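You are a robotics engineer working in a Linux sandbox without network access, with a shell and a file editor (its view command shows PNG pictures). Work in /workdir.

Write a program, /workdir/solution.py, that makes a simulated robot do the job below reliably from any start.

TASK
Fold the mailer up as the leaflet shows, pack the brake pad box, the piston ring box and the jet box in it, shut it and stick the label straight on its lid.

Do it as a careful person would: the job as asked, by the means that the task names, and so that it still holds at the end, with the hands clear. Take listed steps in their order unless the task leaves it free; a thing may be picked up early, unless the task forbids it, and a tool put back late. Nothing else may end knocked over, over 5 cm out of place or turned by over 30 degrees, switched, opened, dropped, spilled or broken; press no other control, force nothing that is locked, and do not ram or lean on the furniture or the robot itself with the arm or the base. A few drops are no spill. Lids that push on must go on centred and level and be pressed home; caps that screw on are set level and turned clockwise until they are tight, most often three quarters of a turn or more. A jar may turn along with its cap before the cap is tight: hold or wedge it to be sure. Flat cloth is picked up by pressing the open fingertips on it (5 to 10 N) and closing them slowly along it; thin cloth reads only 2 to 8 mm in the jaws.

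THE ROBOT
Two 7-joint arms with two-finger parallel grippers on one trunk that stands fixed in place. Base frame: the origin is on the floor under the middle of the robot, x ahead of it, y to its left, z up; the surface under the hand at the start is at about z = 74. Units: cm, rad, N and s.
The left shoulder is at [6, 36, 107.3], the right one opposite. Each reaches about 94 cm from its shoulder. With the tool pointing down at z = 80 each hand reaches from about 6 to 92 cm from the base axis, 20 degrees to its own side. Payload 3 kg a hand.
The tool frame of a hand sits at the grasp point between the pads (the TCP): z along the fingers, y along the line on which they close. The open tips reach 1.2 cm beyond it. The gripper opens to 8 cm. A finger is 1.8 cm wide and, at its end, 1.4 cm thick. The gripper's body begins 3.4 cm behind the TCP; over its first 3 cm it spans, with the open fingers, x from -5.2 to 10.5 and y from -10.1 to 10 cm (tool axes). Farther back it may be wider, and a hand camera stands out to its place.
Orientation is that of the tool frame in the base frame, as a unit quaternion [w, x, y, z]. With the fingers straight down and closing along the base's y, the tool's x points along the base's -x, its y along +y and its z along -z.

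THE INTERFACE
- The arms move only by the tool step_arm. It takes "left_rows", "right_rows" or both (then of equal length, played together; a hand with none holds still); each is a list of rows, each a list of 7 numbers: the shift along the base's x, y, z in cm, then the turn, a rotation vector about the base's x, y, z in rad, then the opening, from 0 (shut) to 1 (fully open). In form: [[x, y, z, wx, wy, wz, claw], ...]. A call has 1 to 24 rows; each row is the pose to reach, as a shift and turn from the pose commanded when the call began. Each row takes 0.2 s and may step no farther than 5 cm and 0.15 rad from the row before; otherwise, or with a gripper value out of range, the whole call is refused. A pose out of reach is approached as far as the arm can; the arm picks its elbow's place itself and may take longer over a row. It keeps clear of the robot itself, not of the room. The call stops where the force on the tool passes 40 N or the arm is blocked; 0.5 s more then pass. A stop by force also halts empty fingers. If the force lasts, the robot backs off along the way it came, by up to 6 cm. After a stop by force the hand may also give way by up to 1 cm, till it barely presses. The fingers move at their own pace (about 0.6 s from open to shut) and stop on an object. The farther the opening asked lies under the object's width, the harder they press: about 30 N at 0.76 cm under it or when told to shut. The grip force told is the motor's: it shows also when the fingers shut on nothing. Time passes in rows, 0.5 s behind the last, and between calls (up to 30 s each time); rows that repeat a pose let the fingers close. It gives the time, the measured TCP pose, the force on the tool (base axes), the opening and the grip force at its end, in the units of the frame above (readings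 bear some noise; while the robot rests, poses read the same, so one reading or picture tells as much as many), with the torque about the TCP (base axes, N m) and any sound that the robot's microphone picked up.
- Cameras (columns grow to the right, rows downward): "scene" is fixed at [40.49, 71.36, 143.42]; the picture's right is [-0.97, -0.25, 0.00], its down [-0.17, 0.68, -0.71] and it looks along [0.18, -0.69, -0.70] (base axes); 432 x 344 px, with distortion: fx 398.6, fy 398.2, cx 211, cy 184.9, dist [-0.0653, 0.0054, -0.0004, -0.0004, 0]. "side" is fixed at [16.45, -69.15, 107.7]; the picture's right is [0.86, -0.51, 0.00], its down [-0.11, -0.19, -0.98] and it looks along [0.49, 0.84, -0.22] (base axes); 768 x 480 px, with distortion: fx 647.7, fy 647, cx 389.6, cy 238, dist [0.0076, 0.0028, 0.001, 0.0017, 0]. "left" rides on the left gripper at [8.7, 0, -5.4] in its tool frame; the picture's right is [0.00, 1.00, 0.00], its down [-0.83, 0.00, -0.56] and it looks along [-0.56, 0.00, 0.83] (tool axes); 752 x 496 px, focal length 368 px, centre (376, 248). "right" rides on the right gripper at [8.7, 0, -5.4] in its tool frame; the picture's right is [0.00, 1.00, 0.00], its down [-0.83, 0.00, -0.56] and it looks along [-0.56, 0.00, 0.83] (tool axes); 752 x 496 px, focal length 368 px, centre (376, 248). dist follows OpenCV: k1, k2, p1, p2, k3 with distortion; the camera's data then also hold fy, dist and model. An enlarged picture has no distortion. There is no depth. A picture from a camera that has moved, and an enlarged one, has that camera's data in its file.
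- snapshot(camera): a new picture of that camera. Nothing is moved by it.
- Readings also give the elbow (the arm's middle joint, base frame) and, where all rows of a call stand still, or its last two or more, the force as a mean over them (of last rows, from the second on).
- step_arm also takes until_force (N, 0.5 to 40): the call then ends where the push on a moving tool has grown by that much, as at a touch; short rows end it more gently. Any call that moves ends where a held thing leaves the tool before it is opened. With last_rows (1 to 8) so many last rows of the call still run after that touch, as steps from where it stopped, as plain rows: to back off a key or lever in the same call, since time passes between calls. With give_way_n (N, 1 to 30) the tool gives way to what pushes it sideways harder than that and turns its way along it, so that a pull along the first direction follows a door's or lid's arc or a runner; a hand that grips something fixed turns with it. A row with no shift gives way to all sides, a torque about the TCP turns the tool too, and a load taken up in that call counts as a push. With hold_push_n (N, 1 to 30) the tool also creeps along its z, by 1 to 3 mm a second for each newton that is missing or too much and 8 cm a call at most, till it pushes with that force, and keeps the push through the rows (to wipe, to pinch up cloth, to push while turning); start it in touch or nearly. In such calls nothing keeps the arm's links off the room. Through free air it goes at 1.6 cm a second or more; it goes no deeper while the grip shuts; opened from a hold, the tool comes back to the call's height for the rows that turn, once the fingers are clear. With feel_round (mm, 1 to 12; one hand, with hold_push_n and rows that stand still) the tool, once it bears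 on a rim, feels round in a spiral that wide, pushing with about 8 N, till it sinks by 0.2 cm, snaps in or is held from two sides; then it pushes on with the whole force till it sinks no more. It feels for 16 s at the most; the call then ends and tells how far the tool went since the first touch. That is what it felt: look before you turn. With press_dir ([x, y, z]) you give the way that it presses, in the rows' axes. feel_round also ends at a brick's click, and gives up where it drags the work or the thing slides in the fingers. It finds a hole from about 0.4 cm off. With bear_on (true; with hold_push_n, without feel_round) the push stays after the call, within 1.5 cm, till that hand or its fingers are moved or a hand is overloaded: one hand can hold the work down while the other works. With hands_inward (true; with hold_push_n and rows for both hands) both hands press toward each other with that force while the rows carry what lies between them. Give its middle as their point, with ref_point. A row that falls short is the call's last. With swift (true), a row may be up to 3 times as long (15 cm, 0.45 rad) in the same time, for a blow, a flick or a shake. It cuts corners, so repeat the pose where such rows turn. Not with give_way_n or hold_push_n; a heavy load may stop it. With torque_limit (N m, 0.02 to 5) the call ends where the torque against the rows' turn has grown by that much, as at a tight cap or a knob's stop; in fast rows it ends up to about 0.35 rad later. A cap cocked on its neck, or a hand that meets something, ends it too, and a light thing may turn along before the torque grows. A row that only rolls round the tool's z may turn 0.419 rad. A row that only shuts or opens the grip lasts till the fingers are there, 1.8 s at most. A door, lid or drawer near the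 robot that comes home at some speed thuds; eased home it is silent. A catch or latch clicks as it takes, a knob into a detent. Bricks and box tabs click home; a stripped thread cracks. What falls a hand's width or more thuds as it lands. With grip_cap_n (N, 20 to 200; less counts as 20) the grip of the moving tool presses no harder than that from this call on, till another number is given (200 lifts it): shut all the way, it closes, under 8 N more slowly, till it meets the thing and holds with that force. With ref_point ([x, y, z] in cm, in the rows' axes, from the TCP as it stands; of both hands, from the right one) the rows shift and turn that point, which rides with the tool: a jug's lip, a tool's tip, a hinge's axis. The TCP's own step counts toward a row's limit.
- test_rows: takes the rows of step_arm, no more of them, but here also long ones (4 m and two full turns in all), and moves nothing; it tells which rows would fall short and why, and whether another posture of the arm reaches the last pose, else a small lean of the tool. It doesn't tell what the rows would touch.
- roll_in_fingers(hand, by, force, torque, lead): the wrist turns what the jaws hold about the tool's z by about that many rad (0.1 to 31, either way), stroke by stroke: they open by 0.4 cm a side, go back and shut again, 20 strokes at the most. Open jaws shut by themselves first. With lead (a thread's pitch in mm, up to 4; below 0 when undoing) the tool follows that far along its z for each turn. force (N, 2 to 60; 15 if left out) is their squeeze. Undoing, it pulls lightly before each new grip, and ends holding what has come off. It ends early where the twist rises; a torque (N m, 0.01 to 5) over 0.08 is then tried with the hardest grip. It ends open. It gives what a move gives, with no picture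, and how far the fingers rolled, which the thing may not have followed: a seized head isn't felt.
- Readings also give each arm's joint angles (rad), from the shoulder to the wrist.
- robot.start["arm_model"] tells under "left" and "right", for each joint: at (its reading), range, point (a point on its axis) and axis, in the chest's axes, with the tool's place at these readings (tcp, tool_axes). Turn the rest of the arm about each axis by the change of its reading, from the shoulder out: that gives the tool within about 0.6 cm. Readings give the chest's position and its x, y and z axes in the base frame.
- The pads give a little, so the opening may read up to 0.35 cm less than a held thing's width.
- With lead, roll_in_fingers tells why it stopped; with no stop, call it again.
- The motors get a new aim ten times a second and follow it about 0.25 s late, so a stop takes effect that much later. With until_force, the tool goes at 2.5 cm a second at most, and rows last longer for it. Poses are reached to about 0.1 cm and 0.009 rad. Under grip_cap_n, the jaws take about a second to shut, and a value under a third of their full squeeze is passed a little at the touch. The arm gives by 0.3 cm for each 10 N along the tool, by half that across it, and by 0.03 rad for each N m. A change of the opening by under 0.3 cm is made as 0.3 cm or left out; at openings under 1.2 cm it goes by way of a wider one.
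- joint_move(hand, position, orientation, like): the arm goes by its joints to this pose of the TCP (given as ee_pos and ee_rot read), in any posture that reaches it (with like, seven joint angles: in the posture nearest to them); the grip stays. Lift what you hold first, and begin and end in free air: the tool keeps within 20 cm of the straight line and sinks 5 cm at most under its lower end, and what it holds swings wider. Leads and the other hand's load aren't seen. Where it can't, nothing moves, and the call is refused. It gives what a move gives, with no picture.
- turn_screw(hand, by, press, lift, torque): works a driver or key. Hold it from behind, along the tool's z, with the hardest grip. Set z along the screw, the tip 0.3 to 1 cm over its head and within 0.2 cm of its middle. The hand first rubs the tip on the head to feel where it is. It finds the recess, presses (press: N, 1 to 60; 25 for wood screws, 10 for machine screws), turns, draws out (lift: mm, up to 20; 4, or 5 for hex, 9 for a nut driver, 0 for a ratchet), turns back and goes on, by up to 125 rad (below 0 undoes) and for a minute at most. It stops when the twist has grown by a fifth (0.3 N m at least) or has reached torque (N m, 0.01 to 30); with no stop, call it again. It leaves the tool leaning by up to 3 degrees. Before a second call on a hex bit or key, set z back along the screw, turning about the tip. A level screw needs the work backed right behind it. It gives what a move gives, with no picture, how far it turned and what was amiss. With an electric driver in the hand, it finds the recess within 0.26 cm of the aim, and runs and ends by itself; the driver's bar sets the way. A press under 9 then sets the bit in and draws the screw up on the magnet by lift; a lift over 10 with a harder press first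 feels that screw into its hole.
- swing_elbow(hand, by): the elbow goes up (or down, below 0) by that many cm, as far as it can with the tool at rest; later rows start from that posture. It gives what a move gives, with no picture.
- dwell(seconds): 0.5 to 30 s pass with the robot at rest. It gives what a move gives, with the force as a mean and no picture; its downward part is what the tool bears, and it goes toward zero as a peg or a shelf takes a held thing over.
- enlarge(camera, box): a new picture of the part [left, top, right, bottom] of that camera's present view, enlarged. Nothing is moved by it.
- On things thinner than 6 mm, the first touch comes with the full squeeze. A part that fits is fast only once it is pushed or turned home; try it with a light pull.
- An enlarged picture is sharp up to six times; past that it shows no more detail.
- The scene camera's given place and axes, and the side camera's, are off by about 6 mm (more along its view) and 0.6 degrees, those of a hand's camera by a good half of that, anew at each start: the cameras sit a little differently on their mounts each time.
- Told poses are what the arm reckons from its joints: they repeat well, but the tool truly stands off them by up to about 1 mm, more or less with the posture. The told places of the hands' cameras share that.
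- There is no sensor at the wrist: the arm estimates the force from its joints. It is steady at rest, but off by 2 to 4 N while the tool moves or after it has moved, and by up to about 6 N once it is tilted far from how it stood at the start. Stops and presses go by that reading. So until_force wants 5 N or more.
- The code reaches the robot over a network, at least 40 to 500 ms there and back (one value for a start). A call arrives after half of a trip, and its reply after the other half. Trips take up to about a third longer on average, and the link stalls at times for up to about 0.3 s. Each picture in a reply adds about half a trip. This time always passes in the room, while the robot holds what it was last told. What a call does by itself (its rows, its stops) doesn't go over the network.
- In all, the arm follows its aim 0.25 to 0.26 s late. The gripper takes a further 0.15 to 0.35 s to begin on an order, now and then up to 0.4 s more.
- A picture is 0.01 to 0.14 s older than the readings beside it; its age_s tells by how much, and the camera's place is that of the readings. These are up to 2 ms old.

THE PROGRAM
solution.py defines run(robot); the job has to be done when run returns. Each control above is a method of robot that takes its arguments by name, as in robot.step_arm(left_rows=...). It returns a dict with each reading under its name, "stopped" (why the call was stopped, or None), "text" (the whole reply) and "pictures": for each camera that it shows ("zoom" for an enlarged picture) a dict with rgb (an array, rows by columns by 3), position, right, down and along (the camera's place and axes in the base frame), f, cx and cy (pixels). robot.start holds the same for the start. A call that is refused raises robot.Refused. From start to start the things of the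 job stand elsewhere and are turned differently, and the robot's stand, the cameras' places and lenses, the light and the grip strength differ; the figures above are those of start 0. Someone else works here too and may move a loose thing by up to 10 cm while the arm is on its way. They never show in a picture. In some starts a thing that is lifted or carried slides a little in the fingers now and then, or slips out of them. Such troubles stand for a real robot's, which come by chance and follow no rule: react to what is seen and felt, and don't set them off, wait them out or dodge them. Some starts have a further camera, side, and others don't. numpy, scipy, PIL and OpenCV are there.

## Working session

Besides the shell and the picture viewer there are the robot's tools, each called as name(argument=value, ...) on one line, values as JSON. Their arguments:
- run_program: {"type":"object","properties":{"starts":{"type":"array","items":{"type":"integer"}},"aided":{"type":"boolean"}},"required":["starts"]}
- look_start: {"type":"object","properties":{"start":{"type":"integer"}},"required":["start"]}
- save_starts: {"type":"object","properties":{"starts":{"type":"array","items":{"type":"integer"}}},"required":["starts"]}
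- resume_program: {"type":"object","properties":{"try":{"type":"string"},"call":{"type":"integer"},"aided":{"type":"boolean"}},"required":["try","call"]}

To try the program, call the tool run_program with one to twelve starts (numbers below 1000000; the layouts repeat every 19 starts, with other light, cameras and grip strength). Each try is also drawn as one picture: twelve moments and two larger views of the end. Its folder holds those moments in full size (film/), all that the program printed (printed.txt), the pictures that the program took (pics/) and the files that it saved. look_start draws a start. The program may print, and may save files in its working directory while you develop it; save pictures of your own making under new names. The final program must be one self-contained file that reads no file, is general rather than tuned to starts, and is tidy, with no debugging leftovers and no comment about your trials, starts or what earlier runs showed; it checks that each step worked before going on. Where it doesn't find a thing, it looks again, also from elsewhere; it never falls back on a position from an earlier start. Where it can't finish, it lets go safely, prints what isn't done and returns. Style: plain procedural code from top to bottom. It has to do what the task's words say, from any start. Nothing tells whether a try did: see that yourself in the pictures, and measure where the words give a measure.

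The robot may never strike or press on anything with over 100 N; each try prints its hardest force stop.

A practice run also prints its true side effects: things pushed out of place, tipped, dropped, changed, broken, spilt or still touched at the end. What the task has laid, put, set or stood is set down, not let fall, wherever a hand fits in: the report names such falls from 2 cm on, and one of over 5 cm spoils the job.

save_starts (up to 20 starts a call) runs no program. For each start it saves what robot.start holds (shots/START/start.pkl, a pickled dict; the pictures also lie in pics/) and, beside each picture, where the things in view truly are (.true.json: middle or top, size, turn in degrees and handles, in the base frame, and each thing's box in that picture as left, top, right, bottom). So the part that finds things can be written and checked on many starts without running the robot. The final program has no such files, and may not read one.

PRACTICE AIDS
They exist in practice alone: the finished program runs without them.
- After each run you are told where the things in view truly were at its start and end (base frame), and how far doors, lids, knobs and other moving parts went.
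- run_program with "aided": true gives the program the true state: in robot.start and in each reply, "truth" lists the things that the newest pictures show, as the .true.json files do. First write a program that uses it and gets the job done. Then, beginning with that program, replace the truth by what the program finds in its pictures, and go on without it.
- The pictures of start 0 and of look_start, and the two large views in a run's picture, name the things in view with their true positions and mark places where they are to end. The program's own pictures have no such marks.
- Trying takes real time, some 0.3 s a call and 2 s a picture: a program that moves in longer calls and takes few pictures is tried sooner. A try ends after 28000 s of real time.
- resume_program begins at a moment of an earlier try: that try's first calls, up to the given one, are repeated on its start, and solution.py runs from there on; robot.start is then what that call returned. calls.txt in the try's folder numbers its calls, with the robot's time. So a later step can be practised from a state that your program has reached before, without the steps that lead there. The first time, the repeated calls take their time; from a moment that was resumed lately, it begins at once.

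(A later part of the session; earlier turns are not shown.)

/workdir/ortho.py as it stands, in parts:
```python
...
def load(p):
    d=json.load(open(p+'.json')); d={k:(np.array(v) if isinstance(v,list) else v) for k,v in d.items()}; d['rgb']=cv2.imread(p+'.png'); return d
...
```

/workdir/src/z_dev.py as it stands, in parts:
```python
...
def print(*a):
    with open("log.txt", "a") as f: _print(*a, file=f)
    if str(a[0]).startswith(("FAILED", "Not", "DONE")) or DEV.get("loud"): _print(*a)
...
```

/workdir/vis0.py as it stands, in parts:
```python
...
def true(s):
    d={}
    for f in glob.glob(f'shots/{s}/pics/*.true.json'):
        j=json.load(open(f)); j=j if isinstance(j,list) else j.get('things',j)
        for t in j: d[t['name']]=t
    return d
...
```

```bash
cd /workdir && python3 - <<'E'
import json,glob
for s in range(19):
    f=glob.glob(f'shots/{s}/pics/*scene.true.json')+glob.glob(f'shots/{s}/*scene.true.json')
    allf=glob.glob(f'shots/{s}/**/*.true.json',recursive=True)
    d={}
    for g in allf:
        j=json.load(open(g))
        for t in (j if isinstance(j,list) else j.get('things',j)):
            d[t['name']]=t
    if s==15:
        for k in d: print(d[k]) if k in('jet box','mailer leaflet') else None
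    print(s,[ (k[:5],d[k].get('middle') or d[k].get('top'),d[k].get('turn')) for k in ('brake pad box','piston ring box','jet box','mailer leaflet') if k in d])
E
```

```text
0 [('brake', None, None), ('pisto', None, None), ('jet b', None, None)]
1 [('brake', None, None), ('pisto', None, None), ('jet b', None, None)]
2 [('brake', None, None), ('pisto', None, None), ('jet b', None, None)]
3 [('brake', None, None), ('pisto', None, None), ('jet b', None, None)]
4 [('brake', None, None), ('pisto', None, None), ('jet b', None, None)]
5 [('brake', None, None), ('pisto', None, None), ('jet b', None, None)]
6 [('brake', None, None), ('pisto', None, None), ('jet b', None, None)]
7 [('brake', None, None), ('pisto', None, None), ('jet b', None, None)]
8 [('brake', None, None), ('pisto', None, None), ('jet b', None, None)]
9 [('brake', None, None), ('pisto', None, None), ('jet b', None, None), ('maile', None, None)]
10 [('brake', None, None), ('pisto', None, None), ('jet b', None, None)]
11 [('brake', None, None), ('pisto', None, None), ('jet b', None, None)]
12 [('brake', None, None), ('pisto', None, None), ('jet b', None, None)]
13 [('brake', None, None), ('pisto', None, None), ('jet b', None, None)]
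14 [('brake', None, None), ('pisto', None, None), ('jet b', None, None)]
{'name': 'jet box', 'centre': [82.4, 29.2, 74.8], 'size': [4.2, 6.6, 1.7], 'yaw': 73.0, 'tilt': 0, 'foot_top_z': [74.0, 75.7], 'box': [269, 315, 314, 366]}
15 [('brake', None, None), ('pisto', None, None), ('jet b', None, None)]
16 [('brake', None, None), ('pisto', None, None), ('jet b', None, None)]
17 [('brake', None, None), ('pisto', None, None), ('jet b', None, None)]
18 [('brake', None, None), ('pisto', None, None), ('jet b', None, None)]
```

```bash
cd /workdir && python3 build.py "..pack" && cat runs/092_start113/printed.txt && tail -32 runs/092_start113/calls.txt | tr '\n' ';' && grep -n "def fold_front_ear" -B2 -A62 src/d_fold.py
```

```text
Stopped because the fingers missed a front ear. Not done: folding the mailer, packing the boxes, shutting the lid, sticking the label on.
105 258.9 s step_arm;106 260.8 s step_arm;107 262.8 s step_arm;108 264.3 s step_arm;109 265.8 s step_arm;110 266.0 s snapshot;111 270.9 s step_arm;112 271.8 s step_arm;113 273.8 s step_arm;114 275.3 s step_arm;115 277.2 s step_arm;116 278.2 s step_arm;117 280.6 s step_arm;118 282.5 s step_arm;119 286.9 s step_arm;120 290.6 s dwell;121 293.8 s step_arm;122 294.9 s step_arm;123 298.9 s step_arm;124 302.7 s step_arm;125 306.6 s step_arm;126 308.5 s step_arm;127 309.8 s step_arm;128 311.3 s step_arm;129 312.4 s step_arm;130 313.6 s step_arm;131 314.7 s step_arm;132 316.6 s step_arm;133 318.4 s step_arm;134 319.9 s step_arm;135 321.8 s step_arm;136 323.5 s step_arm;318-
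319-
320:def fold_front_ear(hand):
321-    astride = shift(*(-0.9 * job["box"][:3, 0])) @ ear_fork(hand, 0)
322-    travel(hand, shift(0, 0, 9) @ astride, 7)
323-    go({hand: astride})
324-    go({hand: [(ear_fork(hand, 0), 1.3)] * 3 + [(ear_fork(hand, 10), 1.0)]})
325-    go({hand: [ear_fork(hand, a) for a in range(10, 141, 10)]})
326-    wait(3)
327-    go({hand: [ear_fork(hand, a) for a in range(130, 79, -10)]})
328-    go({hand: shift(0, 0, 5.5) @ aim[hand]})
329-    way = [(in_box(p), width) for p, width in front_ear_way(hand)]
330-    go({hand: [(shift(0, 0, 5.5) @ way[0][0], way[0][1]), way[0]]})
331-    go({hand: way[:8]}, step=0.6)
332-    go({hand: way[8:]}, step=0.3)
333-    pinch(hand, 2, "a front ear")
334-    wait(2)
335-
336-
337-def release_front_ear(hand):
338-    go({hand: [(in_box(p), width) for p, width in front_ear_way(hand)[-1:-10:-1]]}, step=0.4)
339-    go({hand: shift(*(2 * hand * job["box"][:3, 1])) @ aim[hand]})
340-    leave(hand, (0, 0, 9))
341-    note("ear set")
342-
343-
344-def from_side(hand, x, y, pitch=24):
345-    """A hand that comes in from its side as low as it can, with the middle between its fingertips over this place."""
346-    height = CARD + 0.45 + 5.17 * cos(pitch) - 5.7 * sin(pitch)
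347-    return tool((x, y * hand, height), (0, -hand * cos(pitch), -sin(pitch)), Z) @ shift(0, 0, -TIP)
348-
349-
350-def back_ear_way(hand):
351-    entry = ((6.3, 16.4, 1.6, 7), (6.3, 14.2, 1.6, 7), (4.6, 14.2, 1.6, 7), (4.3, 14.2, 0, 7), (4.0, 14.2, 0, 6))
352-    way = [(shift(0, 0, up) @ from_side(hand, x, y, 36), width) for x, y, up, width in entry]
353-    for angle in range(0, 126, 5):
354-        width = np.interp(angle, (0, 60, 85, 105), (5.2, 3.5, 3.0, 0))
355-        x = HALF_DEPTH - 4.2 * sin(angle) + 0.15 * cos(angle) - FINGER * np.clip((angle - 75) / 40, 0, 1)
356-        y = EAR_Y + 4.2 * cos(angle) + 0.15 * sin(angle) + 0.5
357-        way.append((from_side(hand, x - width / 2, y, np.interp(angle, (45, 100), (36, 24))), width))
358-    return way
359-
360-
361-def back_hold(hand):
362-    return from_side(hand, HALF_DEPTH - 0.15, 7.4)
363-
364-
365-def back_squeeze_way(hand):
366-    wide, middle = 5.5, 6.6
367-    astride = from_side(hand, middle, 7.4)
368-    entry = [shift(0, 0, 1.6) @ from_side(hand, middle, y, 36) for y in (15.5, 11.5)] + [astride]
369-    return [(in_box(frame), wide) for frame in entry] + [
370-        (in_box(between(astride, back_hold(hand), k / 8)), wide + (1.3 - wide) * k / 8) for k in range(1, 9)]
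371-
372-
373-def fold_back_ear(hand):
374-    way = [(in_box(p), width) for p, width in back_ear_way(hand)]
375-    above = shift(*(4 * hand * job["box"][:3, 1] + 14 * Z)) @ way[0][0]
376-    unwind(hand)
377-    go({hand: [(in_box(tool((1, 24 * hand, 18), -Z, hand * Y)), 7), above, shift(0, 0, 3) @ way[0][0]]})
378-    go({hand: way[:2]}, step=1.0)
379-    go({hand: way[2:]}, step=0.6)
380-    wait(3)
381-    way = back_squeeze_way(hand)
382-    go({hand: [in_box(from_side(hand, 2, 11)), in_box(shift(0, 0, 1.6) @ from_side(hand, 2, 15.5, 36))] + way[:1] * 3}, step=1.0)
--
406-
407-
408:def fold_front_ears():
409-    set_front_wall(LEFT)
410-    fold_front_ear(LEFT)
411-    release_front_ear(LEFT)
412-    change_pin(LEFT)
413-    fold_front_ear(RIGHT)
414-    if np.linalg.norm(job["place"][:2, 3] - job["box"][:2, 3]) > 0.6:
415-        leave(LEFT, (0, 0, 3))
416-        slide_mailer(RIGHT, job["place"])
417-        pin_side_wall(LEFT)
418-    release_front_ear(RIGHT)
419-    refind_side(RIGHT)
420-
421-
422-def fold_back_ears():
423-    fold_back_ear(RIGHT)
424-    release_back_wall(RIGHT)
425-    go({RIGHT: in_box(tool((1, -24, 18), -Z, -Y))})
426-    change_pin(RIGHT)
427-    fold_back_ear(LEFT)
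428-    leave(RIGHT, (0, 0, 14))
429-
430-
431-def side_point(hand, outer, roll, along, inner):
432-    """A point on the outside of a side wall, measured from its top, with the outer wall and the roll at these angles."""
433-    first = np.interp(roll, (0, 100, 180), (0, 68, 90))
434-    folds = {("outer", hand): outer, ("top", hand): first, ("inner", hand): roll - first}
435-    if inner:
436-        return apply(panel_pose(("inner", hand), folds), (0, (17.61 + along) * hand, 0))
437-    return apply(panel_pose(("outer", hand), folds), (0, (16.92 - along) * hand, 0))
438-
439-
440-def leaning(hand, lean, tip, width, inner=False):
441-    """A hand that leans out to its side with its jaws across the side wall.
442-
443-    tip is the end of the outer finger's pad, or with inner the far edge of the inner fingertip.
444-    """
445-    across = width / 2 + FINGER if inner else -width / 2
446-    return in_box(tool(tip - 0.3 * X, (0, -hand * sin(lean), -cos(lean)), -X) @ shift(0, hand * across, -TIP)), width
447-
448-
449-def raise_side_wall(hand):
450-    """Tip the box with the other hand, get a finger under the side wall, stand it up and begin the roll."""
451-    refind_side(hand)
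452-    level = aim[-hand]
453-    tipped = in_box(turn(X, 6 * hand, vec(0, -14.7 * hand, 0))) @ inverse(job["box"]) @ level
454-    under = leaning(hand, 45, vec(0, 22.9 * hand, 1.7), 8)[0]
455-    outside = shift(*(2.5 * hand * job["box"][:3, 1])) @ under
456-    go({hand: [shift(0, 0, 14) @ outside, shift(0, 0, 3) @ outside]})
457-    go({-hand: tipped}, spin=0.03)
458-    go({hand: [outside, under]}, step=0.8)
459-    way = []
460-    for outer in range(12, 91, 6):
461-        sunk = np.interp(outer, (12, 40, 90), (2.0, 2.8, 3.3))
462-        edge = side_point(hand, outer, outer / 9, INNER_WALL, True)
463-        slant = min(45, 90 - outer * 10 / 9)
464-        way.append(leaning(hand, 45, edge - sunk * vec(0, hand * sin(slant), cos(slant)), 8))
465-    go({hand: way[:1], -hand: level}, step=0.5, spin=0.03)
466-    go({hand: way[1:]}, step=0.8)
467-    bend = [leaning(hand, 45, side_point(hand, 90, roll, 3.3, True), 8) for roll in range(15, 41, 5)]
468-    go({hand: bend}, step=0.4)
469-    wait(8)
470-    go({hand: bend[::-1] + way[:4:-1]})
```

View /workdir/runs/092_start113/film.png

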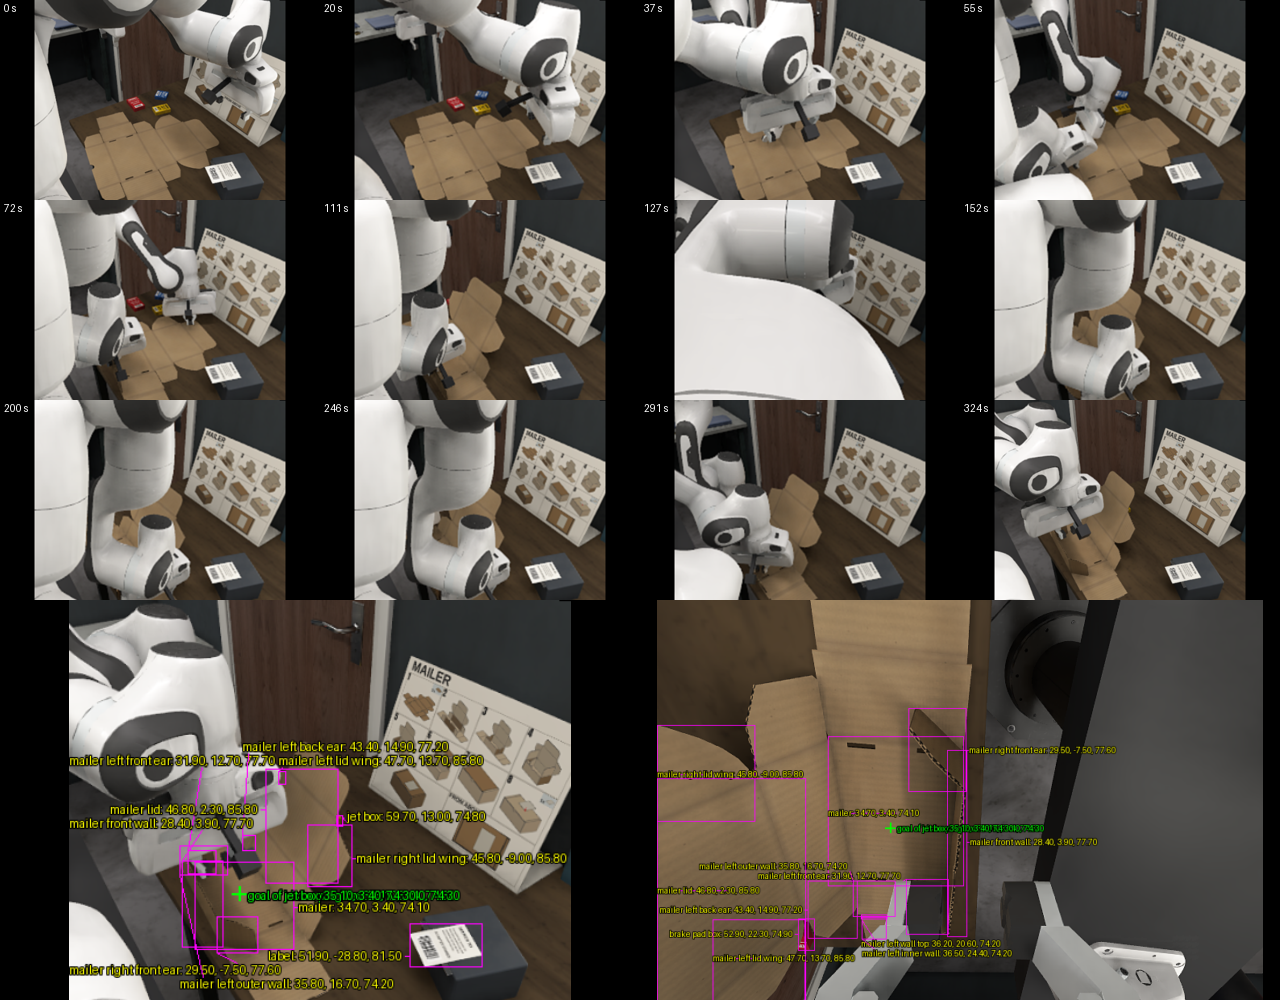

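run_program(starts=[110,113], aided=true)

```text
start 110: the program ran to its end; ended at 970 s after 494 calls; force stops 13, the hardest at 222 N; side effects: none; picture: runs/093_start110/film.png
truly, at the start (base frame, cm): mailer middle [43.2, 6.8, 74.1], turned -109.0 degrees; brake pad box middle [60.4, 23.3, 74.9], turned -96.0 degrees; mailer inside top [43.6, 6.7, 74.3], turned -109.0 degrees; piston ring box middle [70.8, 23.2, 74.8], turned -87.0 degrees; jet box middle [82.4, 29.2, 74.8], turned 73.0 degrees; label middle [60.0, -25.7, 81.5], turned -76.0 degrees; label feeder middle [63.9, -24.7, 77.7], turned -76.0 degrees; mailer left inner wall middle [50.0, 26.8, 74.1], turned to 0.0 degrees (shut 90.0, open 0.0); mailer right lid wing middle [57.8, -10.2, 74.1], turned to 0.0 degrees (shut 90.0, open 0.0); mailer left wall top middle [48.7, 23.2, 74.1], turned to 0.0 degrees (shut 90.0, open 0.0); mailer right back ear middle [48.3, -7.9, 74.1], turned to 0.0 degrees (shut 90.0, open 0.0); mailer left outer wall middle [47.5, 19.5, 74.1], turned to 0.0 degrees (shut 90.0, open 0.0); mailer left front ear middle [38.1, 21.5, 74.1], turned to -0.0 degrees (shut 90.0, open 0.0); mailer left back ear middle [56.2, 15.3, 74.1], turned to 0.0 degrees (shut 90.0, open 0.0); mailer right wall top middle [37.7, -9.6, 74.1], turned to 0.0 degrees (shut 90.0, open 0.0); mailer right inner wall middle [36.4, -13.2, 74.1], turned to 0.0 degrees (shut 90.0, open 0.0)
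truly, at the end (base frame, cm): mailer middle [39.0, -1.9, 74.1], turned -88.0 degrees; brake pad box middle [39.2, 1.8, 75.2], turned -88.0 degrees; mailer inside top [39.4, -1.9, 74.3], turned -88.0 degrees; piston ring box middle [41.5, -5.1, 75.1], turned 3.0 degrees; jet box middle [87.9, 29.4, 74.8], turned 74.0 degrees; label middle [60.0, -25.7, 81.5], turned -76.0 degrees; mailer right lid wing middle [45.8, -13.1, 87.3], turned to -0.8 degrees (shut 90.0, open 0.0); mailer tuck flap middle [45.6, -1.7, 96.4], turned to 0.0 degrees (shut 90.0, open 0.0); mailer right wall top middle [39.3, -11.4, 81.3], turned to 89.1 degrees (shut 90.0, open 0.0); door lever middle [97.1, 51.2, 102.1], turned to -0.0 degrees (shut 0.0, open 40.0); mailer right outer wall middle [39.3, -11.8, 77.7], turned to 89.6 degrees (shut 90.0, open 0.0); mailer lid middle [45.4, -1.7, 87.2], turned to -1.0 degrees (shut 90.0, open 0.0); mailer right front ear middle [35.9, -11.5, 77.6], turned to 89.7 degrees (shut 90.0, open 0.0); mailer right inner wall middle [39.3, -11.1, 77.8], turned to 90.3 degrees (shut 90.0, open 0.0); mailer right back ear middle [42.7, -11.3, 77.6], turned to 89.5 degrees (shut 90.0, open 0.0); washed carburettor body middle [40.6, -45.5, 78.1], turned -90.0 degrees
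truly, parts that move: mailer left inner wall turns from 90 (shut) to 0 (open) degrees: 0 at the start, 0 to 109.2 on the way, 90 at the end; mailer right lid wing turns from 90 (shut) to 0 (open) degrees: 0 at the start, -5.2 to 0.2 on the way, -0.8 at the end; mailer left wall top turns from 90 (shut) to 0 (open) degrees: 0 at the start, -0.3 to 99 on the way, 89.4 at the end; mailer right back ear turns from 90 (shut) to 0 (open) degrees: 0 at the start, 0 to 172 on the way, 89.5 at the end; mailer left outer wall turns from 90 (shut) to 0 (open) degrees: 0 at the start, -0.4 to 90.6 on the way, 89.6 at the end; mailer left front ear turns from 90 (shut) to 0 (open) degrees: -0 at the start, -41 to 172 on the way, 90 at the end; mailer left back ear turns from 90 (shut) to 0 (open) degrees: 0 at the start, 0 to 172 on the way, 90 at the end; mailer right wall top turns from 90 (shut) to 0 (open) degrees: 0 at the start, -0.3 to 98.7 on the way, 89.1 at the end
FAILED in pack not packed: the jet box [1465]

start 113: the program ran to its end; ended at 810 s after 367 calls; force stops 1, the hardest at 50 N; side effects: none; picture: runs/093_start113/film.png
truly, at the start (base frame, cm): mailer middle [36.3, -1.9, 74.1], turned -100.0 degrees; brake pad box middle [52.9, 22.3, 74.9], turned -3.0 degrees; mailer inside top [36.7, -2.0, 74.3], turned -100.0 degrees; piston ring box middle [65.9, 21.7, 74.8], turned -139.0 degrees; jet box middle [59.7, 13.0, 74.8], turned -101.0 degrees; label middle [51.9, -28.8, 81.5], turned -112.0 degrees; label feeder middle [55.6, -30.3, 77.7], turned -112.0 degrees; mailer right lid wing middle [53.3, -16.4, 74.1], turned to 0.0 degrees (shut 90.0, open 0.0); mailer right back ear middle [43.6, -15.6, 74.1], turned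 to 0.0 degrees (shut 90.0, open 0.0); mailer tuck flap middle [64.3, -6.8, 74.1], turned to -0.0 degrees (shut 90.0, open 0.0); mailer lid middle [55.2, -5.2, 74.1], turned to -0.0 degrees (shut 90.0, open 0.0); mailer left inner wall middle [40.0, 18.9, 74.1], turned to 0.0 degrees (shut 90.0, open 0.0); mailer left wall top middle [39.3, 15.1, 74.1], turned to 0.0 degrees (shut 90.0, open 0.0); mailer back wall middle [45.9, -3.6, 74.1], turned to -0.0 degrees (shut 90.0, open 0.0); mailer leaflet middle [82.6, -3.0, 88.5], turned -90.0 degrees; mailer left outer wall middle [38.6, 11.3, 74.1], turned to 0.0 degrees (shut 90.0, open 0.0)
truly, at the end (base frame, cm): mailer middle [38.4, -9.8, 74.1], turned -88.0 degrees; brake pad box middle [38.8, -5.8, 75.2], turned 90.0 degrees; mailer inside top [38.8, -9.8, 74.3], turned -88.0 degrees; piston ring box middle [41.2, -12.9, 75.1], turned -87.0 degrees; jet box middle [36.4, -12.6, 75.1], turned 2.0 degrees; label middle [51.9, -28.8, 81.5], turned -112.0 degrees; mailer right lid wing middle [45.2, -20.9, 87.3], turned to -0.8 degrees (shut 90.0, open 0.0); mailer left lid wing middle [44.5, 1.8, 87.3], turned to -0.9 degrees (shut 90.0, open 0.0); mailer tuck flap middle [45.1, -9.6, 96.4], turned to 0.0 degrees (shut 90.0, open 0.0); mailer left wall top middle [38.1, -0.3, 81.3], turned to 88.9 degrees (shut 90.0, open 0.0); mailer right wall top middle [38.8, -19.3, 81.3], turned to 88.9 degrees (shut 90.0, open 0.0); washed carburettor body middle [35.6, -50.5, 78.1], turned -90.0 degrees; mailer right outer wall middle [38.8, -19.7, 77.7], turned to 89.6 degrees (shut 90.0, open 0.0); mailer left outer wall middle [38.1, 0.0, 77.7], turned to 89.6 degrees (shut 90.0, open 0.0); mailer lid middle [44.8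, -9.6, 87.2], turned to -1.0 degrees (shut 90.0, open 0.0); mailer left front ear middle [34.7, -0.4, 77.6], turned to 90.0 degrees (shut 90.0, open 0.0)
truly, parts that move: mailer right lid wing turns from 90 (shut) to 0 (open) degrees: 0 at the start, -4.9 to 0.1 on the way, -0.8 at the end; mailer right back ear turns from 90 (shut) to 0 (open) degrees: 0 at the start, 0 to 172 on the way, 89.7 at the end; mailer tuck flap turns from 90 (shut) to 0 (open) degrees: -0 at the start, -0 to 0.1 on the way, 0 at the end; mailer lid turns from 90 (shut) to 0 (open) degrees: -0 at the start, -7.1 to 2.9 on the way, -1 at the end; mailer left inner wall turns from 90 (shut) to 0 (open) degrees: 0 at the start, 0 to 109.9 on the way, 90.6 at the end; mailer left wall top turns from 90 (shut) to 0 (open) degrees: 0 at the start, -0.3 to 99.2 on the way, 88.9 at the end; mailer back wall turns from 90 (shut) to 0 (open) degrees: -0 at the start, -0 to 133.4 on the way, 89.4 at the end; mailer left outer wall turns from 90 (shut) to 0 (open) degrees: 0 at the start, -0.6 to 90.7 on the way, 89.6 at the end
DONE 367
```

```bash
cd /workdir && grep -n "" runs/093_start110/log.txt | grep -v "blank:\|survey\|\] label:\|opened\|\] fit\|pressed:" | tail -42 | cut -c1-260
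```

```text
64:[352] chosen: Ri=90 Rt=89 M=[-0.  -0.1  0.  -0.   0. ] | L[-3 -4  0] 7.99 R[0 2 1] 7.99 rooms=[-0.7] standing=0 leaf=5220
65:[356] drawn: Ri=90 Rt=89 M=[-0.  -0.1  0.  -0.   0. ] | L[-3 -1  2] 0.00 R[0 3 0] 7.99 way=[-9.  0.] room=0.8
66:[364] chosen: Ri=90 Rt=89 M=[-0.1 -0.1  0.   0.   0. ] | L[-1 -3  0] 7.99 R[-1  1  1] 7.99 rooms=[-1.9] standing=0 leaf=5220
67:  #366 stopped in row 2 (left hand): the force on the tool passed its limit a stops so far: 2, the hardest at 211 N 
68:[367] drawn: Ri=90 Rt=89 M=[-0.1 -0.1  0.   0.   0. ] | L[-5 -3  2] 1.00 R[0 1 2] 7.99 way=[-6.  0.] room=-0.43
69:before l j[0.78, -0.81, -0.38, 2.71, -0.3, 1.21, -0.92] e[ -4  51 135] f[-2 -3  1] r j[0.23, -0.72, -0.01, 2.7, -0.01, 1.16, -1.38] e[ -8 -39 137] f[1 2 1]
70:by joints l j[0.36, -0.74, -0.01, 2.72, -0.0, 1.17, -1.18] e[ -8  41 136] f[-3  0  1] r j[0.23, -0.72, -0.01, 2.7, -0.01, 1.16, -1.38] e[ -8 -39 137] f[-1  2  0]
71:[377] chosen: Ri=90 Rt=89 M=[-0.1 -0.   0.   0.   0. ] | L[-2 -1  0] 7.99 R[1 1 0] 7.99 rooms=[-2.1] standing=0 leaf=5220
72:  #379 stopped in row 2 (left hand): the force on the tool passed its limit a stops so far: 3, the hardest at 211 N 
73:[380] drawn: Ri=90 Rt=89 M=[-0.1 -0.   0.   0.   0. ] | L[-2 -1  0] 1.00 R[0 0 1] 7.99 way=[-6.  0.] room=-0.34
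74:[388] chosen: Ri=90 Rt=89 M=[-0.1 -0.   0.   0.   0. ] | L[-2 -1  1] 7.99 R[1 1 1] 7.99 rooms=[-1.9] standing=0 leaf=5220
75:  #390 stopped in row 2 (left hand): the force on the tool passed its limit a stops so far: 4, the hardest at 211 N 
76:[391] drawn: Ri=90 Rt=89 M=[-0.1 -0.   0.   0.   0. ] | L[-5 -1  2] 1.00 R[2 2 1] 7.99 way=[-6.  0.] room=-0.42
77:[399] chosen: Ri=90 Rt=89 M=[-0.1 -0.   0.   0.   0. ] | L[-2 -4  1] 7.99 R[3 2 1] 7.99 rooms=[-2.1] standing=0 leaf=5220
78:  #401 stopped in row 2 (left hand): the force on the tool passed its limit a stops so far: 5, the hardest at 211 N 
79:[402] drawn: Ri=90 Rt=89 M=[-0.1 -0.   0.   0.   0. ] | L[ 1 -1  0] 0.00 R[0 2 1] 7.99 way=[-6.  0.] room=-0.21
80:[410] chosen: Ri=90 Rt=89 M=[-0.1 -0.   0.   0.   0. ] | L[-2 -2  1] 7.99 R[0 2 1] 7.99 rooms=[-2.] standing=0 leaf=5220
81:  #412 stopped in row 2 (left hand): the force on the tool passed its limit a stops so far: 6, the hardest at 212 N 
82:[413] drawn: Ri=90 Rt=89 M=[-0.1 -0.   0.   0.   0. ] | L[-5 -2  2] 0.00 R[0 4 1] 7.99 way=[-6.  0.] room=-0.28
83:[421] chosen: Ri=90 Rt=89 M=[-0.1 -0.   0.  -0.   0. ] | L[-2 -2  2] 7.99 R[0 2 1] 7.99 rooms=[-2.] standing=0 leaf=5220
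84:  #423 stopped in row 2 (left hand): the force on the tool passed its limit a stops so far: 7, the hardest at 212 N 
85:[424] drawn: Ri=90 Rt=89 M=[-0.1 -0.   0.  -0.   0. ] | L[-9 -2  3] 0.00 R[-1  2  0] 7.99 way=[-6.  0.] room=-0.34
86:[432] chosen: Ri=90 Rt=89 M=[-0.1 -0.   0.   0.1  0. ] | L[-1 -2  1] 7.99 R[0 0 1] 7.99 rooms=[-2.] standing=0 leaf=5220
87:  #434 stopped in row 2 (left hand): the force on the tool passed its limit a stops so far: 8, the hardest at 212 N 
88:[435] drawn: Ri=90 Rt=89 M=[-0.1 -0.   0.   0.1  0. ] | L[-3 -2  3] 0.00 R[0 3 0] 7.99 way=[-6.  0.] room=-0.46
89:[443] chosen: Ri=90 Rt=89 M=[-0.1 -0.   0.   0.   0. ] | L[-3 -4  1] 7.99 R[-1  3  2] 7.99 rooms=[-1.9] standing=0 leaf=5220
90:  #445 stopped in row 2 (left hand): the force on the tool passed its limit a stops so far: 9, the hardest at 222 N 
91:[446] drawn: Ri=90 Rt=89 M=[-0.1 -0.   0.   0.   0. ] | L[-6 -2  3] 0.00 R[1 2 1] 7.99 way=[-6.  0.] room=-0.38
92:[454] chosen: Ri=90 Rt=89 M=[-0.1 -0.   0.   0.1  0. ] | L[-3 -4  0] 7.99 R[0 4 0] 7.99 rooms=[-2.] standing=0 leaf=5220
93:  #456 stopped in row 2 (left hand): the force on the tool passed its limit a stops so far: 10, the hardest at 222 N 
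94:[457] drawn: Ri=90 Rt=89 M=[-0.1 -0.   0.   0.1  0. ] | L[-4 -1  0] 0.00 R[1 3 1] 7.99 way=[-6.  0.] room=-0.47
95:[465] chosen: Ri=90 Rt=89 M=[-0.1 -0.   0.   0.   0. ] | L[-2 -2  2] 7.99 R[0 2 1] 7.99 rooms=[-2.1] standing=0 leaf=5220
96:  #467 stopped in row 2 (left hand): the force on the tool passed its limit a stops so far: 11, the hardest at 222 N 
97:[468] drawn: Ri=90 Rt=89 M=[-0.1 -0.   0.   0.   0. ] | L[-5 -1  2] 0.00 R[1 2 0] 7.99 way=[-6.  0.] room=-0.24
98:[476] chosen: Ri=90 Rt=89 M=[-0.1 -0.   0.   0.   0. ] | L[-2  1  1] 7.99 R[2 2 1] 7.99 rooms=[-2.1] standing=0 leaf=5220
99:  #478 stopped in row 2 (left hand): the force on the tool passed its limit a stops so far: 12, the hardest at 222 N 
100:[479] drawn: Ri=90 Rt=89 M=[-0.1 -0.   0.   0.   0. ] | L[-1 -3  1] 0.00 R[1 0 2] 7.99 way=[-6.  0.] room=-0.25
101:[487] chosen: Ri=90 Rt=89 M=[-0.1 -0.   0.   0.   0. ] | L[-2 -2  0] 7.96 R[-2  2 -1] 7.99 rooms=[-2.1] standing=0 leaf=5220
102:  #489 stopped in row 2 (left hand): the force on the tool passed its limit a stops so far: 13, the hardest at 222 N 
103:[490] drawn: Ri=90 Rt=89 M=[-0.1 -0.   0.   0.   0. ] | L[-4 -2  0] 0.00 R[-1  0 -1] 7.99 way=[-6.  0.] room=-0.33
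104:FAILED in pack not packed: the jet box [1465]
105:[494] failed: Ri=90 Rt=89 M=[-0.1 -0.   0.   0.   0. ] | L[-3 -2  0] 7.99 R[-1  1 -1] 7.99
```

```bash
cd /workdir && cut -c1-220 runs/093_start113/log.txt | head -42; echo; head -112 runs/092_start113/calls.txt | tail -75 | tr '\n' ';' | sed 's/ s step_arm//g'
```

```text
[11] survey:  M=[-0.1  0.1  0.1 -0.   0. ] | L[0 0 1] 7.99 R[-2 -1  1] 7.99 share=0.98 contrast=0.15 edge=25.8
[17] label:  M=[-0.1  0.1  0.1 -0.   0. ] | L[ 0  2 -1] 7.99 R[-1  1  1] 7.99 xy=[ 51.9 -28.9] yaw=-21.58 share=1.0
[21] blank:  M=[-0.   0.1  0.1 -0.1  0. ] | L[ 0  0 -2] 7.99 R[0 1 1] 7.99 share=1.0
[26] blank:  M=[-0.1  0.2  0.1 -0.2  0. ] | L[-4  3 15] 7.99 R[0 1 0] 7.99 share=1.0
[30] blank:  M=[-0.1  0.2  0.2 -0.2  0. ] | L[ 0  1 -1] 7.99 R[0 0 1] 7.99 share=1.0
[35] blank:  M=[-0.1  0.2  0.1 -0.1  0. ] | L[-6  3 14] 7.99 R[-1 -1  1] 7.99 share=1.0
[44] pinch the front wall: F=68 M=[0.3 0.2 0.1 0.9 0. ] | L[-2  1 10] 7.99 R[1 2 2] 0.30
[55] flipped: B=133 F=-35 M=[ 11.   -0.1   4.7  -0.1 134. ] | L[-2  2 12] 0.00 R[ 5 -4  8] 0.30
before l j[0.46, 0.32, -0.02, 2.83, -0.6, -0.01, -0.53] e[ 22  28 135] f[-4  1 23] r j[-2.0, 1.29, 2.47, 2.79, -0.65, 1.56, -0.64] e[ -1 -64 122] f[-1  0  0]
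by joints l j[0.46, 0.32, -0.02, 2.83, -0.6, -0.01, -0.53] e[ 22  28 135] f[-3  2 23] r j[0.28, -0.98, -0.01, 2.84, -0.01, 1.29, -1.3] e[-15 -42 132] f[0 0 0]
[73] side: B=63 F=51 M=[-0.   0.2  0.2  0.2  0. ] | L[-3  2 23] 6.99 R[-1  0 -1] 7.99 share=1.0
[83] side: B=63 F=51 M=[-0.1  0.   0.2  0.2  0. ] | L[ 0  0 -2] 7.99 R[-4 -4 22] 7.02 share=1.0
[91] set: F=92 Lfe=-27 Rfe=-27 M=[ 0.2  0.1  0.2 -0.8  0. ] | L[-1  0 -2] 0.00 R[-2 -2 22] 7.02
before l j[0.15, -0.94, 0.23, 2.81, 0.2, 1.26, -1.35] e[-15  37 132] f[-1 -1  0] r j[0.45, 0.3, -0.04, 2.92, -0.18, -0.08, -0.96] e[ 22 -29 135] f[-2 -2 22]
by joints l j[0.42, -0.92, -0.0, 2.81, -0.01, 1.24, -1.15] e[-12  44 133] f[ 0  0 -1] r j[0.45, 0.3, -0.04, 2.92, -0.18, -0.08, -0.96] e[ 22 -29 135] f[-2 -2 22]
  #97 stopped in row 4 (left hand): the held thing left the tool; the comman 
  #108 stopped in row 1 (right hand): the force on the tool passed its limit  stops so far: 1, the hardest at 50 N 
[111] pinch a front ear: Lfe=172 Rfe=-27 M=[-0.1  0.1  0.2  0.2  0. ] | L[ 1  0 -1] 0.78 R[-5 -2 22] 7.02
[116] ear set: F=87 Lfe=102 Rfe=-27 M=[-0.1  0.1  0.2  0.2  0. ] | L[0 0 0] 4.86 R[-4 -2 21] 7.02
before l j[-1.83, 1.21, 2.44, 2.75, -0.65, 1.52, -0.51] e[  4  64 124] f[ 0  0 -1] r j[0.46, 0.3, -0.04, 2.92, -0.18, -0.08, -0.96] e[ 22 -29 135] f[-5 -1 21]
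by joints l j[0.42, -0.91, -0.0, 2.8, -0.0, 1.25, -1.15] e[-12  44 133] f[1 1 0] r j[0.46, 0.3, -0.04, 2.92, -0.18, -0.08, -0.96] e[ 22 -29 135] f[-4 -2 22]
[128] side: B=63 F=87 Lfe=102 M=[-0.1  0.2  0.2  0.4  0. ] | L[-4  5 21] 7.02 R[-2  1  0] 7.99 share=1.0
[142] pinch a front ear: F=89 Lfe=102 Rfe=172 M=[0.1 0.2 0.2 0.4 0. ] | L[-3  4 23] 7.02 R[2 2 1] 0.76
[154] ear set: F=88 Lfe=102 Rfe=104 M=[-0.   0.3  0.2  1.   0. ] | L[-2  3 22] 6.99 R[0 0 0] 4.81
before l j[0.4, 0.29, -0.02, 2.95, -0.07, -0.1, -1.11] e[ 22  29 135] f[-3  2 21] r j[-0.09, -1.01, 0.49, 2.78, 0.42, 1.33, -1.48] e[-16 -30 130] f[0 1 0]
by joints l j[0.41, 0.29, -0.02, 2.95, -0.07, -0.1, -1.11] e[ 22  29 135] f[-3  3 22] r j[0.48, -0.89, 0.0, 2.79, 0.0, 1.23, -1.09] e[-11 -45 134] f[0 1 1]
[159] side: B=59 F=88 Lfe=102 M=[-0.1  0.2  0.2  0.1  0. ] | L[-5  1 22] 6.99 R[-1  0  2] 7.99 share=1.0
[170] pinch a back ear: B=88 Rbe=172 Rfe=104 Rw=-5 M=[-0.2  0.2  0.2 -0.9  0. ] | L[-3  2 20] 6.99 R[ 2 -5  2] 0.54
[173] released: Lfe=102 Rbe=97 M=[-0.2  0.2  0.2 -0.9  0. ] | L[ 0  3 22] 6.99 R[ 0 -3  0] 5.54
[185] side: B=69 F=88 Rbe=97 Rfe=104 M=[-0.2  0.1  0.2 -0.5  0. ] | L[ 0  1 -1] 7.99 R[-5 -3 22] 7.05 share=1.0
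[196] pinch a back ear: B=88 Lbe=172 Lfe=102 Lw=-5 Rbe=96 M=[-0.2  0.1  0.2  0.5  0. ] | L[0 4 6] 0.57 R[-5 -3 22] 7.05
[200] side: B=88 F=88 Lbe=172 Lfe=102 Lw=-6 lid=-7 Rbe=96 M=[ 0.   0.2  0.2 -0.2  0. ] | L[0 2 6] 0.51 R[-2  0  0] 7.99 share=1.0
[215] opened: B=88 Lbe=172 Lfe=102 Rbe=96 Rfe=103 Ri=10 Rt=22 M=[ 0.   0.2  0.1 -0.2  0. ] | L[-1  4  7] 0.51 R[ 0 -2  2] 4.51
[217] 140: B=88 Lbe=172 Lfe=102 Lw=-6 Rbe=93 Rfe=93 Ri=38 Rt=98 M=[ 0.   0.3  0.1 -0.2  0. ] | L[-1  5  8] 0.51 R[0 0 5] 3.21
[221] closed o89.8 t69.5 i108.3 | F[0 4 0] w1.08 z3.56 clicks 0
[223] inward o90.3 t79.3 i101.0 | F[-3  1  9] w1.30 z3.43 clicks 0
  #224  heard: click, click stops so far: 1, the hardest at 50 N
[225] closed o89.7 t80.6 i99.7 | F[-2  4  1] w0.97 z3.53 clicks 2
[227] inward o90.3 t80.8 i99.5 | F[-1  3 12] w1.30 z3.48 clicks 2
[230] pressed 2.77 o89.6 t88.9 i90.5 | F[0 1 3] w1.78 z2.81 clicks 2
[234] off: B=89 Lbe=172 Lfe=102 Lw=-7 Ri=90 Rt=89 M=[0.1 0.1 0.2 0.8 0. ] | L[-4  3  3] 0.51 R[-1  0 -1] 3.48 clicks=2
[240] pinch the front wall: B=89 F=89 Lbe=172 Lfe=102 Lw=-7 Ri=90 Rt=89 M=[ 0.   0.1  0.2 -0.2  0. ] | L[-4  1  2] 0.51 R[0 1 2] 0.30

38 58.7;39 60.0;40 61.5;41 62.5;42 63.4;43 66.9;44 68.0;45 70.3;46 72.2;47 76.3;48 97.0 s dwell;49 99.0;50 99.9;51 104.0;52 106.9;53 108.3;54 110.6;55 113.5;56 114.8;57 115.8;58 118.2;59 120.1;60 123.7;61 126.7;62 133.1 s joint_move;63 134.4;64 134.6 s snapshot;65 136.1;66 137.4;67 139.1;68 141.5;69 143.4;70 145.3;71 146.9;72 148.4;73 148.6 s snapshot;74 152.1;75 153.7;76 158.4;77 160.9;78 189.7 s dwell;79 194.0;80 195.1;81 198.5;82 199.8 s joint_move;83 204.5;84 205.4;85 208.1;86 210.1;87 214.8;88 216.6;89 220.3 s dwell;90 223.4;91 224.6;92 229.4;93 233.2;94 237.1;95 238.6;96 241.3 s dwell;97 245.7;98 246.6;99 248.4;100 250.7;101 252.3 s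 joint_move;102 254.2;103 255.6;104 256.5;105 258.9;106 260.8;107 262.8;108 264.3;109 265.8;110 266.0 s snapshot;111 270.9;112 271.8;
```

```bash
cd /workdir && python3 - <<'E'
import numpy as np
from scipy.spatial.transform import Rotation as R
np.set_printoptions(precision=2,suppress=True,linewidth=200)
def show(run,a,b,hands):
    for l in open(f'runs/{run}/joints.txt'):
        w=l.split(); n=int(w[0])
        if a<=n<=b:
            v=np.array(w[2:],float)
            out=[]
            for h in hands:
                u=v[14*h:14*h+14]; q=u[10:14]; M=R.from_quat([*q[1:],q[0]]).as_matrix()
                out.append(f"j{u[:7]} p{u[7:10]} z{M[:,2]} x{M[:,0]}")
            print(n,w[1],*out)
show('093_start110',350,368,[0])
print()
show('093_start113',100,111,[0]);show('093_start113',100,111,[1])
E
sed -n 255,318p src/d_fold.py
```

```text
350 go j[ 0.72 -0.4  -0.43  2.27 -0.17  1.25  0.42] p[ 49.02  25.57 114.14] z[-0. -0. -1.] x[-1.   -0.04  0.  ]
353 draw_carton j[ 0.41  0.83 -0.35  1.64  0.56  0.4  -1.84] p[79.93 29.54 82.83] z[ 0.34 -0.02 -0.94] x[ 0.01  1.   -0.02]
354 touch_down j[ 0.37  0.98 -0.31  1.49  0.55  0.39 -1.83] p[82.01 29.35 78.12] z[ 0.34 -0.03 -0.94] x[ 0.01  1.   -0.02]
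355 touch_down j[ 0.36  1.03 -0.3   1.46  0.6   0.37 -1.86] p[82.12 29.26 76.13] z[ 0.35 -0.03 -0.94] x[ 0.01  1.   -0.03]
357 go j[ 0.4   0.87 -0.34  1.57  0.55  0.43 -1.83] p[81.36 29.34 83.06] z[ 0.35 -0.03 -0.94] x[ 0.01  1.   -0.03]
358 set_jaws j[ 0.4   0.87 -0.34  1.57  0.55  0.43 -1.83] p[81.37 29.34 83.04] z[ 0.35 -0.03 -0.94] x[ 0.01  1.   -0.03]
359 go j[ 0.68  0.25 -0.64  1.82  0.22  0.78 -1.63] p[ 73.72  30.02 110.93] z[ 0.34 -0.04 -0.94] x[ 0.01  1.   -0.03]
360 go j[ 1.09 -0.17 -0.24  2.32  0.11  1.09  0.84] p[ 34.99   0.04 104.05] z[-0.18 -0.01 -0.98] x[-0.98 -0.04  0.18]
362 go j[ 0.83 -0.42 -0.52  2.26 -0.21  1.25  0.45] p[ 49.19  25.52 114.04] z[-0. -0. -1.] x[-1.   -0.04  0.  ]
365 draw_carton j[ 0.4   1.01 -0.42  1.33  0.59  0.56 -1.8 ] p[85.53 29.74 82.84] z[ 0.34 -0.03 -0.94] x[ 0.    1.   -0.03]
366 touch_down j[ 0.37  1.14 -0.42  1.2   0.62  0.56 -1.8 ] p[87.   29.63 79.21] z[ 0.35 -0.02 -0.94] x[ 0.    1.   -0.02]
368 go j[ 0.41  0.98 -0.45  1.3   0.57  0.62 -1.78] p[86.27 29.64 85.87] z[ 0.34 -0.02 -0.94] x[ 0.    1.   -0.02]

100 go j[-1.48 -0.34  2.54  2.67  0.79  0.27 -0.12] p[30.69  5.62 78.58] z[ 0.  0. -1.] x[-0.9   0.43  0.  ]
101 go j[-1.47 -0.34  2.57  2.66  0.76  0.26 -0.49] p[29.64  4.2  78.55] z[ 0.  0. -1.] x[-0.64  0.77 -0.  ]
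103 go j[-1.3  -0.39  2.36  2.69  1.01  0.32  0.28] p[31.02  8.05 78.52] z[ 0.  0. -1.] x[-0.99 -0.17 -0.  ]
104 go j[-0.85 -0.17  1.81  2.78  0.48  0.36  0.67] p[30.98  8.   84.03] z[-0.  0. -1.] x[-0.99 -0.17 -0.  ]
105 go j[ 0.    0.23  0.63  2.87 -1.03  0.16  0.07] p[25.53 11.54 78.61] z[ 0. -0. -1.] x[ 0.01  1.   -0.  ]
106 go j[ 0.01  0.32  0.67  2.74 -0.93  0.25  0.01] p[28.46  7.65 78.52] z[ 0.  0. -1.] x[0. 1. 0.]
107 go j[ 0.06  0.36  0.71  2.68 -0.93  0.29  0.08] p[27.4   4.6  78.59] z[ 0.  0. -1.] x[0. 1. 0.]
108 set_jaws j[ 0.07  0.36  0.71  2.68 -0.93  0.29  0.08] p[27.39  4.6  78.59] z[ 0.  0. -1.] x[-0.  1.  0.]
109 move j[ 0.07  0.36  0.71  2.68 -0.94  0.29  0.08] p[27.39  4.6  78.59] z[ 0.  0. -1.] x[-0.  1.  0.]
110 set_jaws j[ 0.07  0.36  0.71  2.68 -0.94  0.29  0.08] p[27.39  4.6  78.59] z[ 0.  0. -1.] x[-0.  1.  0.]
100 go j[ 0.45  0.3  -0.04  2.92 -0.18 -0.07 -0.96] p[ 34.04 -21.95  75.53] z[ 0.  0. -1.] x[-0.01 -1.   -0.  ]
101 go j[ 0.45  0.3  -0.04  2.92 -0.18 -0.08 -0.96] p[ 34.04 -21.95  75.53] z[ 0.  0. -1.] x[-0.01 -1.   -0.  ]
103 go j[ 0.45  0.3  -0.04  2.92 -0.18 -0.08 -0.96] p[ 34.04 -21.95  75.53] z[ 0.  0. -1.] x[-0.01 -1.   -0.  ]
104 go j[ 0.45  0.3  -0.04  2.92 -0.18 -0.07 -0.96] p[ 34.04 -21.95  75.53] z[ 0.  0. -1.] x[-0.01 -1.   -0.  ]
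105 go j[ 0.45  0.3  -0.04  2.92 -0.18 -0.07 -0.96] p[ 34.04 -21.95  75.53] z[ 0.  0. -1.] x[-0.01 -1.   -0.  ]
106 go j[ 0.45  0.3  -0.04  2.92 -0.18 -0.07 -0.96] p[ 34.04 -21.95  75.53] z[ 0.  0. -1.] x[-0.01 -1.   -0.  ]
107 go j[ 0.45  0.3  -0.04  2.92 -0.18 -0.07 -0.96] p[ 34.05 -21.95  75.53] z[ 0.  0. -1.] x[-0.01 -1.   -0.  ]
108 set_jaws j[ 0.46  0.3  -0.04  2.92 -0.18 -0.07 -0.96] p[ 34.04 -21.94  75.55] z[ 0.  0. -1.] x[-0.01 -1.   -0.  ]
109 move j[ 0.46  0.3  -0.04  2.92 -0.18 -0.07 -0.96] p[ 34.03 -21.95  75.53] z[ 0.  0. -1.] x[-0.01 -1.   -0.  ]
110 set_jaws j[ 0.46  0.3  -0.04  2.92 -0.18 -0.07 -0.96] p[ 34.03 -21.95  75.53] z[ 0.  0. -1.] x[-0.01 -1.   -0.  ]
    press_down(pin, spot, 12)
    go({hand: [flipped(hand, a, 90 + a / 14) for a in range(16, 137, 8)]})
    note("flipped")
    wait(20)
    go({hand: [flipped(hand, a, 90 + a / 14) for a in range(130, 79, -10)]})
    leave(pin, (0, 0, 2))
    go({pin: [shift(0, 0, 8) @ spot, in_box(tool((24, 15 * pin, 16), -Z, -X)), in_box(tool((10, 32 * pin, 25), -Z, -X))]})
    go({hand: [flipped(hand, a, 90 + a / 14) for a in range(72, 7, -8)]})
    job["box"] = first
    go({hand: flipped(hand, 8, 90)}, step=1.5, spin=0.06)
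    go({hand: flipped(hand, 1, 90)}, step=0.4)
    pin_side_wall(pin)
    let_go = shift(*(-1.8 * job["box"][:3, 0])) @ aim[hand]
    go({hand: [(None, 4), (None, 8), (None, 8), let_go, shift(0, 0, 6) @ let_go]}, step=1.5)
    refind_side(hand)
    if pin == LEFT:
        change_pin(RIGHT)


def pin_side_wall(hand):
    spot = in_box(tool((0.7, 19.6 * hand, CARD + TIP), -Z, hand * Y))
    travel(hand, shift(0, 0, 14) @ spot, 7)
    go({hand: shift(0, 0, 3) @ spot})
    press_down(hand, spot, 22)


def front_push(hand, angle):
    """The hand, shut and upright, against the front wall's edge or, once that has passed the top, on its face."""
    folded = panel_pose("front", {"front": angle})
    tip = apply(folded, (-HALF_DEPTH - WALL, 0, 0)) - 1.77 * Z if angle < 90 else apply(folded, (-HALF_DEPTH - 5.3, 0, 0))
    aside = next((y for y in (5.5, 2.5, 0) if within_reach(hand, apply(job["box"], (-14.6, y * hand, 0)))), -3)
    return in_box(tool(tip + (-0.9, aside * hand, TIP), -Z, -X))


def set_front_wall(hand):
    before = shift(*(-1.5 * job["box"][:3, 0])) @ front_push(hand, 32)
    travel(hand, shift(0, 0, 14) @ before, 0)
    go({hand: before})
    go({hand: [front_push(hand, a) for a in range(32, 141, 6)]}, step=1.0)
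    go({hand: [front_push(hand, a) for a in range(142, 159, 2)]}, step=0.3, slack=2.5)
    wait(28)
    go({hand: [front_push(hand, a) for a in range(155, 69, -5)]}, step=0.8)
    leave(hand, (0, 0, 6))
    note("set", pic=False)


def ear_fork(hand, angle):
    """The hand astride the front ear from above, with the ear at this angle; the wrist can't follow it below 30 degrees."""
    crease = vec(-HALF_DEPTH - 0.2, EAR_Y * hand, 0)
    fork = tool(crease + (0, 4.0 * hand, 3.3 + TIP), -Z, -hand * Y) @ turn(Z, hand * max(0, 30 - angle))
    return in_box(turn(Z, -hand * angle, crease) @ fork)


def front_ear_way(hand):
    """Poses and jaw widths that lead one finger round the front ear's crease while the other backs the wall."""
    way = []
    for angle in range(30, 161, 10):
        x = -HALF_DEPTH + 3.8 * sin(angle) - 0.15 * cos(angle) - 2.0 * np.clip((100 - angle) / 50, 0, 1)
        y = EAR_Y + 3.8 * cos(angle) + 0.15 * sin(angle) + 0.9
        backing = -HALF_DEPTH - 0.15 - 1.3 * np.clip((150 - angle) / 30, 0, 1)
        width = max(3.0 if angle < 130 else 1.3, x - backing)
        way.append((tool((x - width / 2, y * hand, 3.3 + TIP), -Z, hand * Y), width))
    return way + [(tool((-HALF_DEPTH + 0.15, 6.8 * hand, 3.3 + TIP), -Z, hand * Y), 1.3)]
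```

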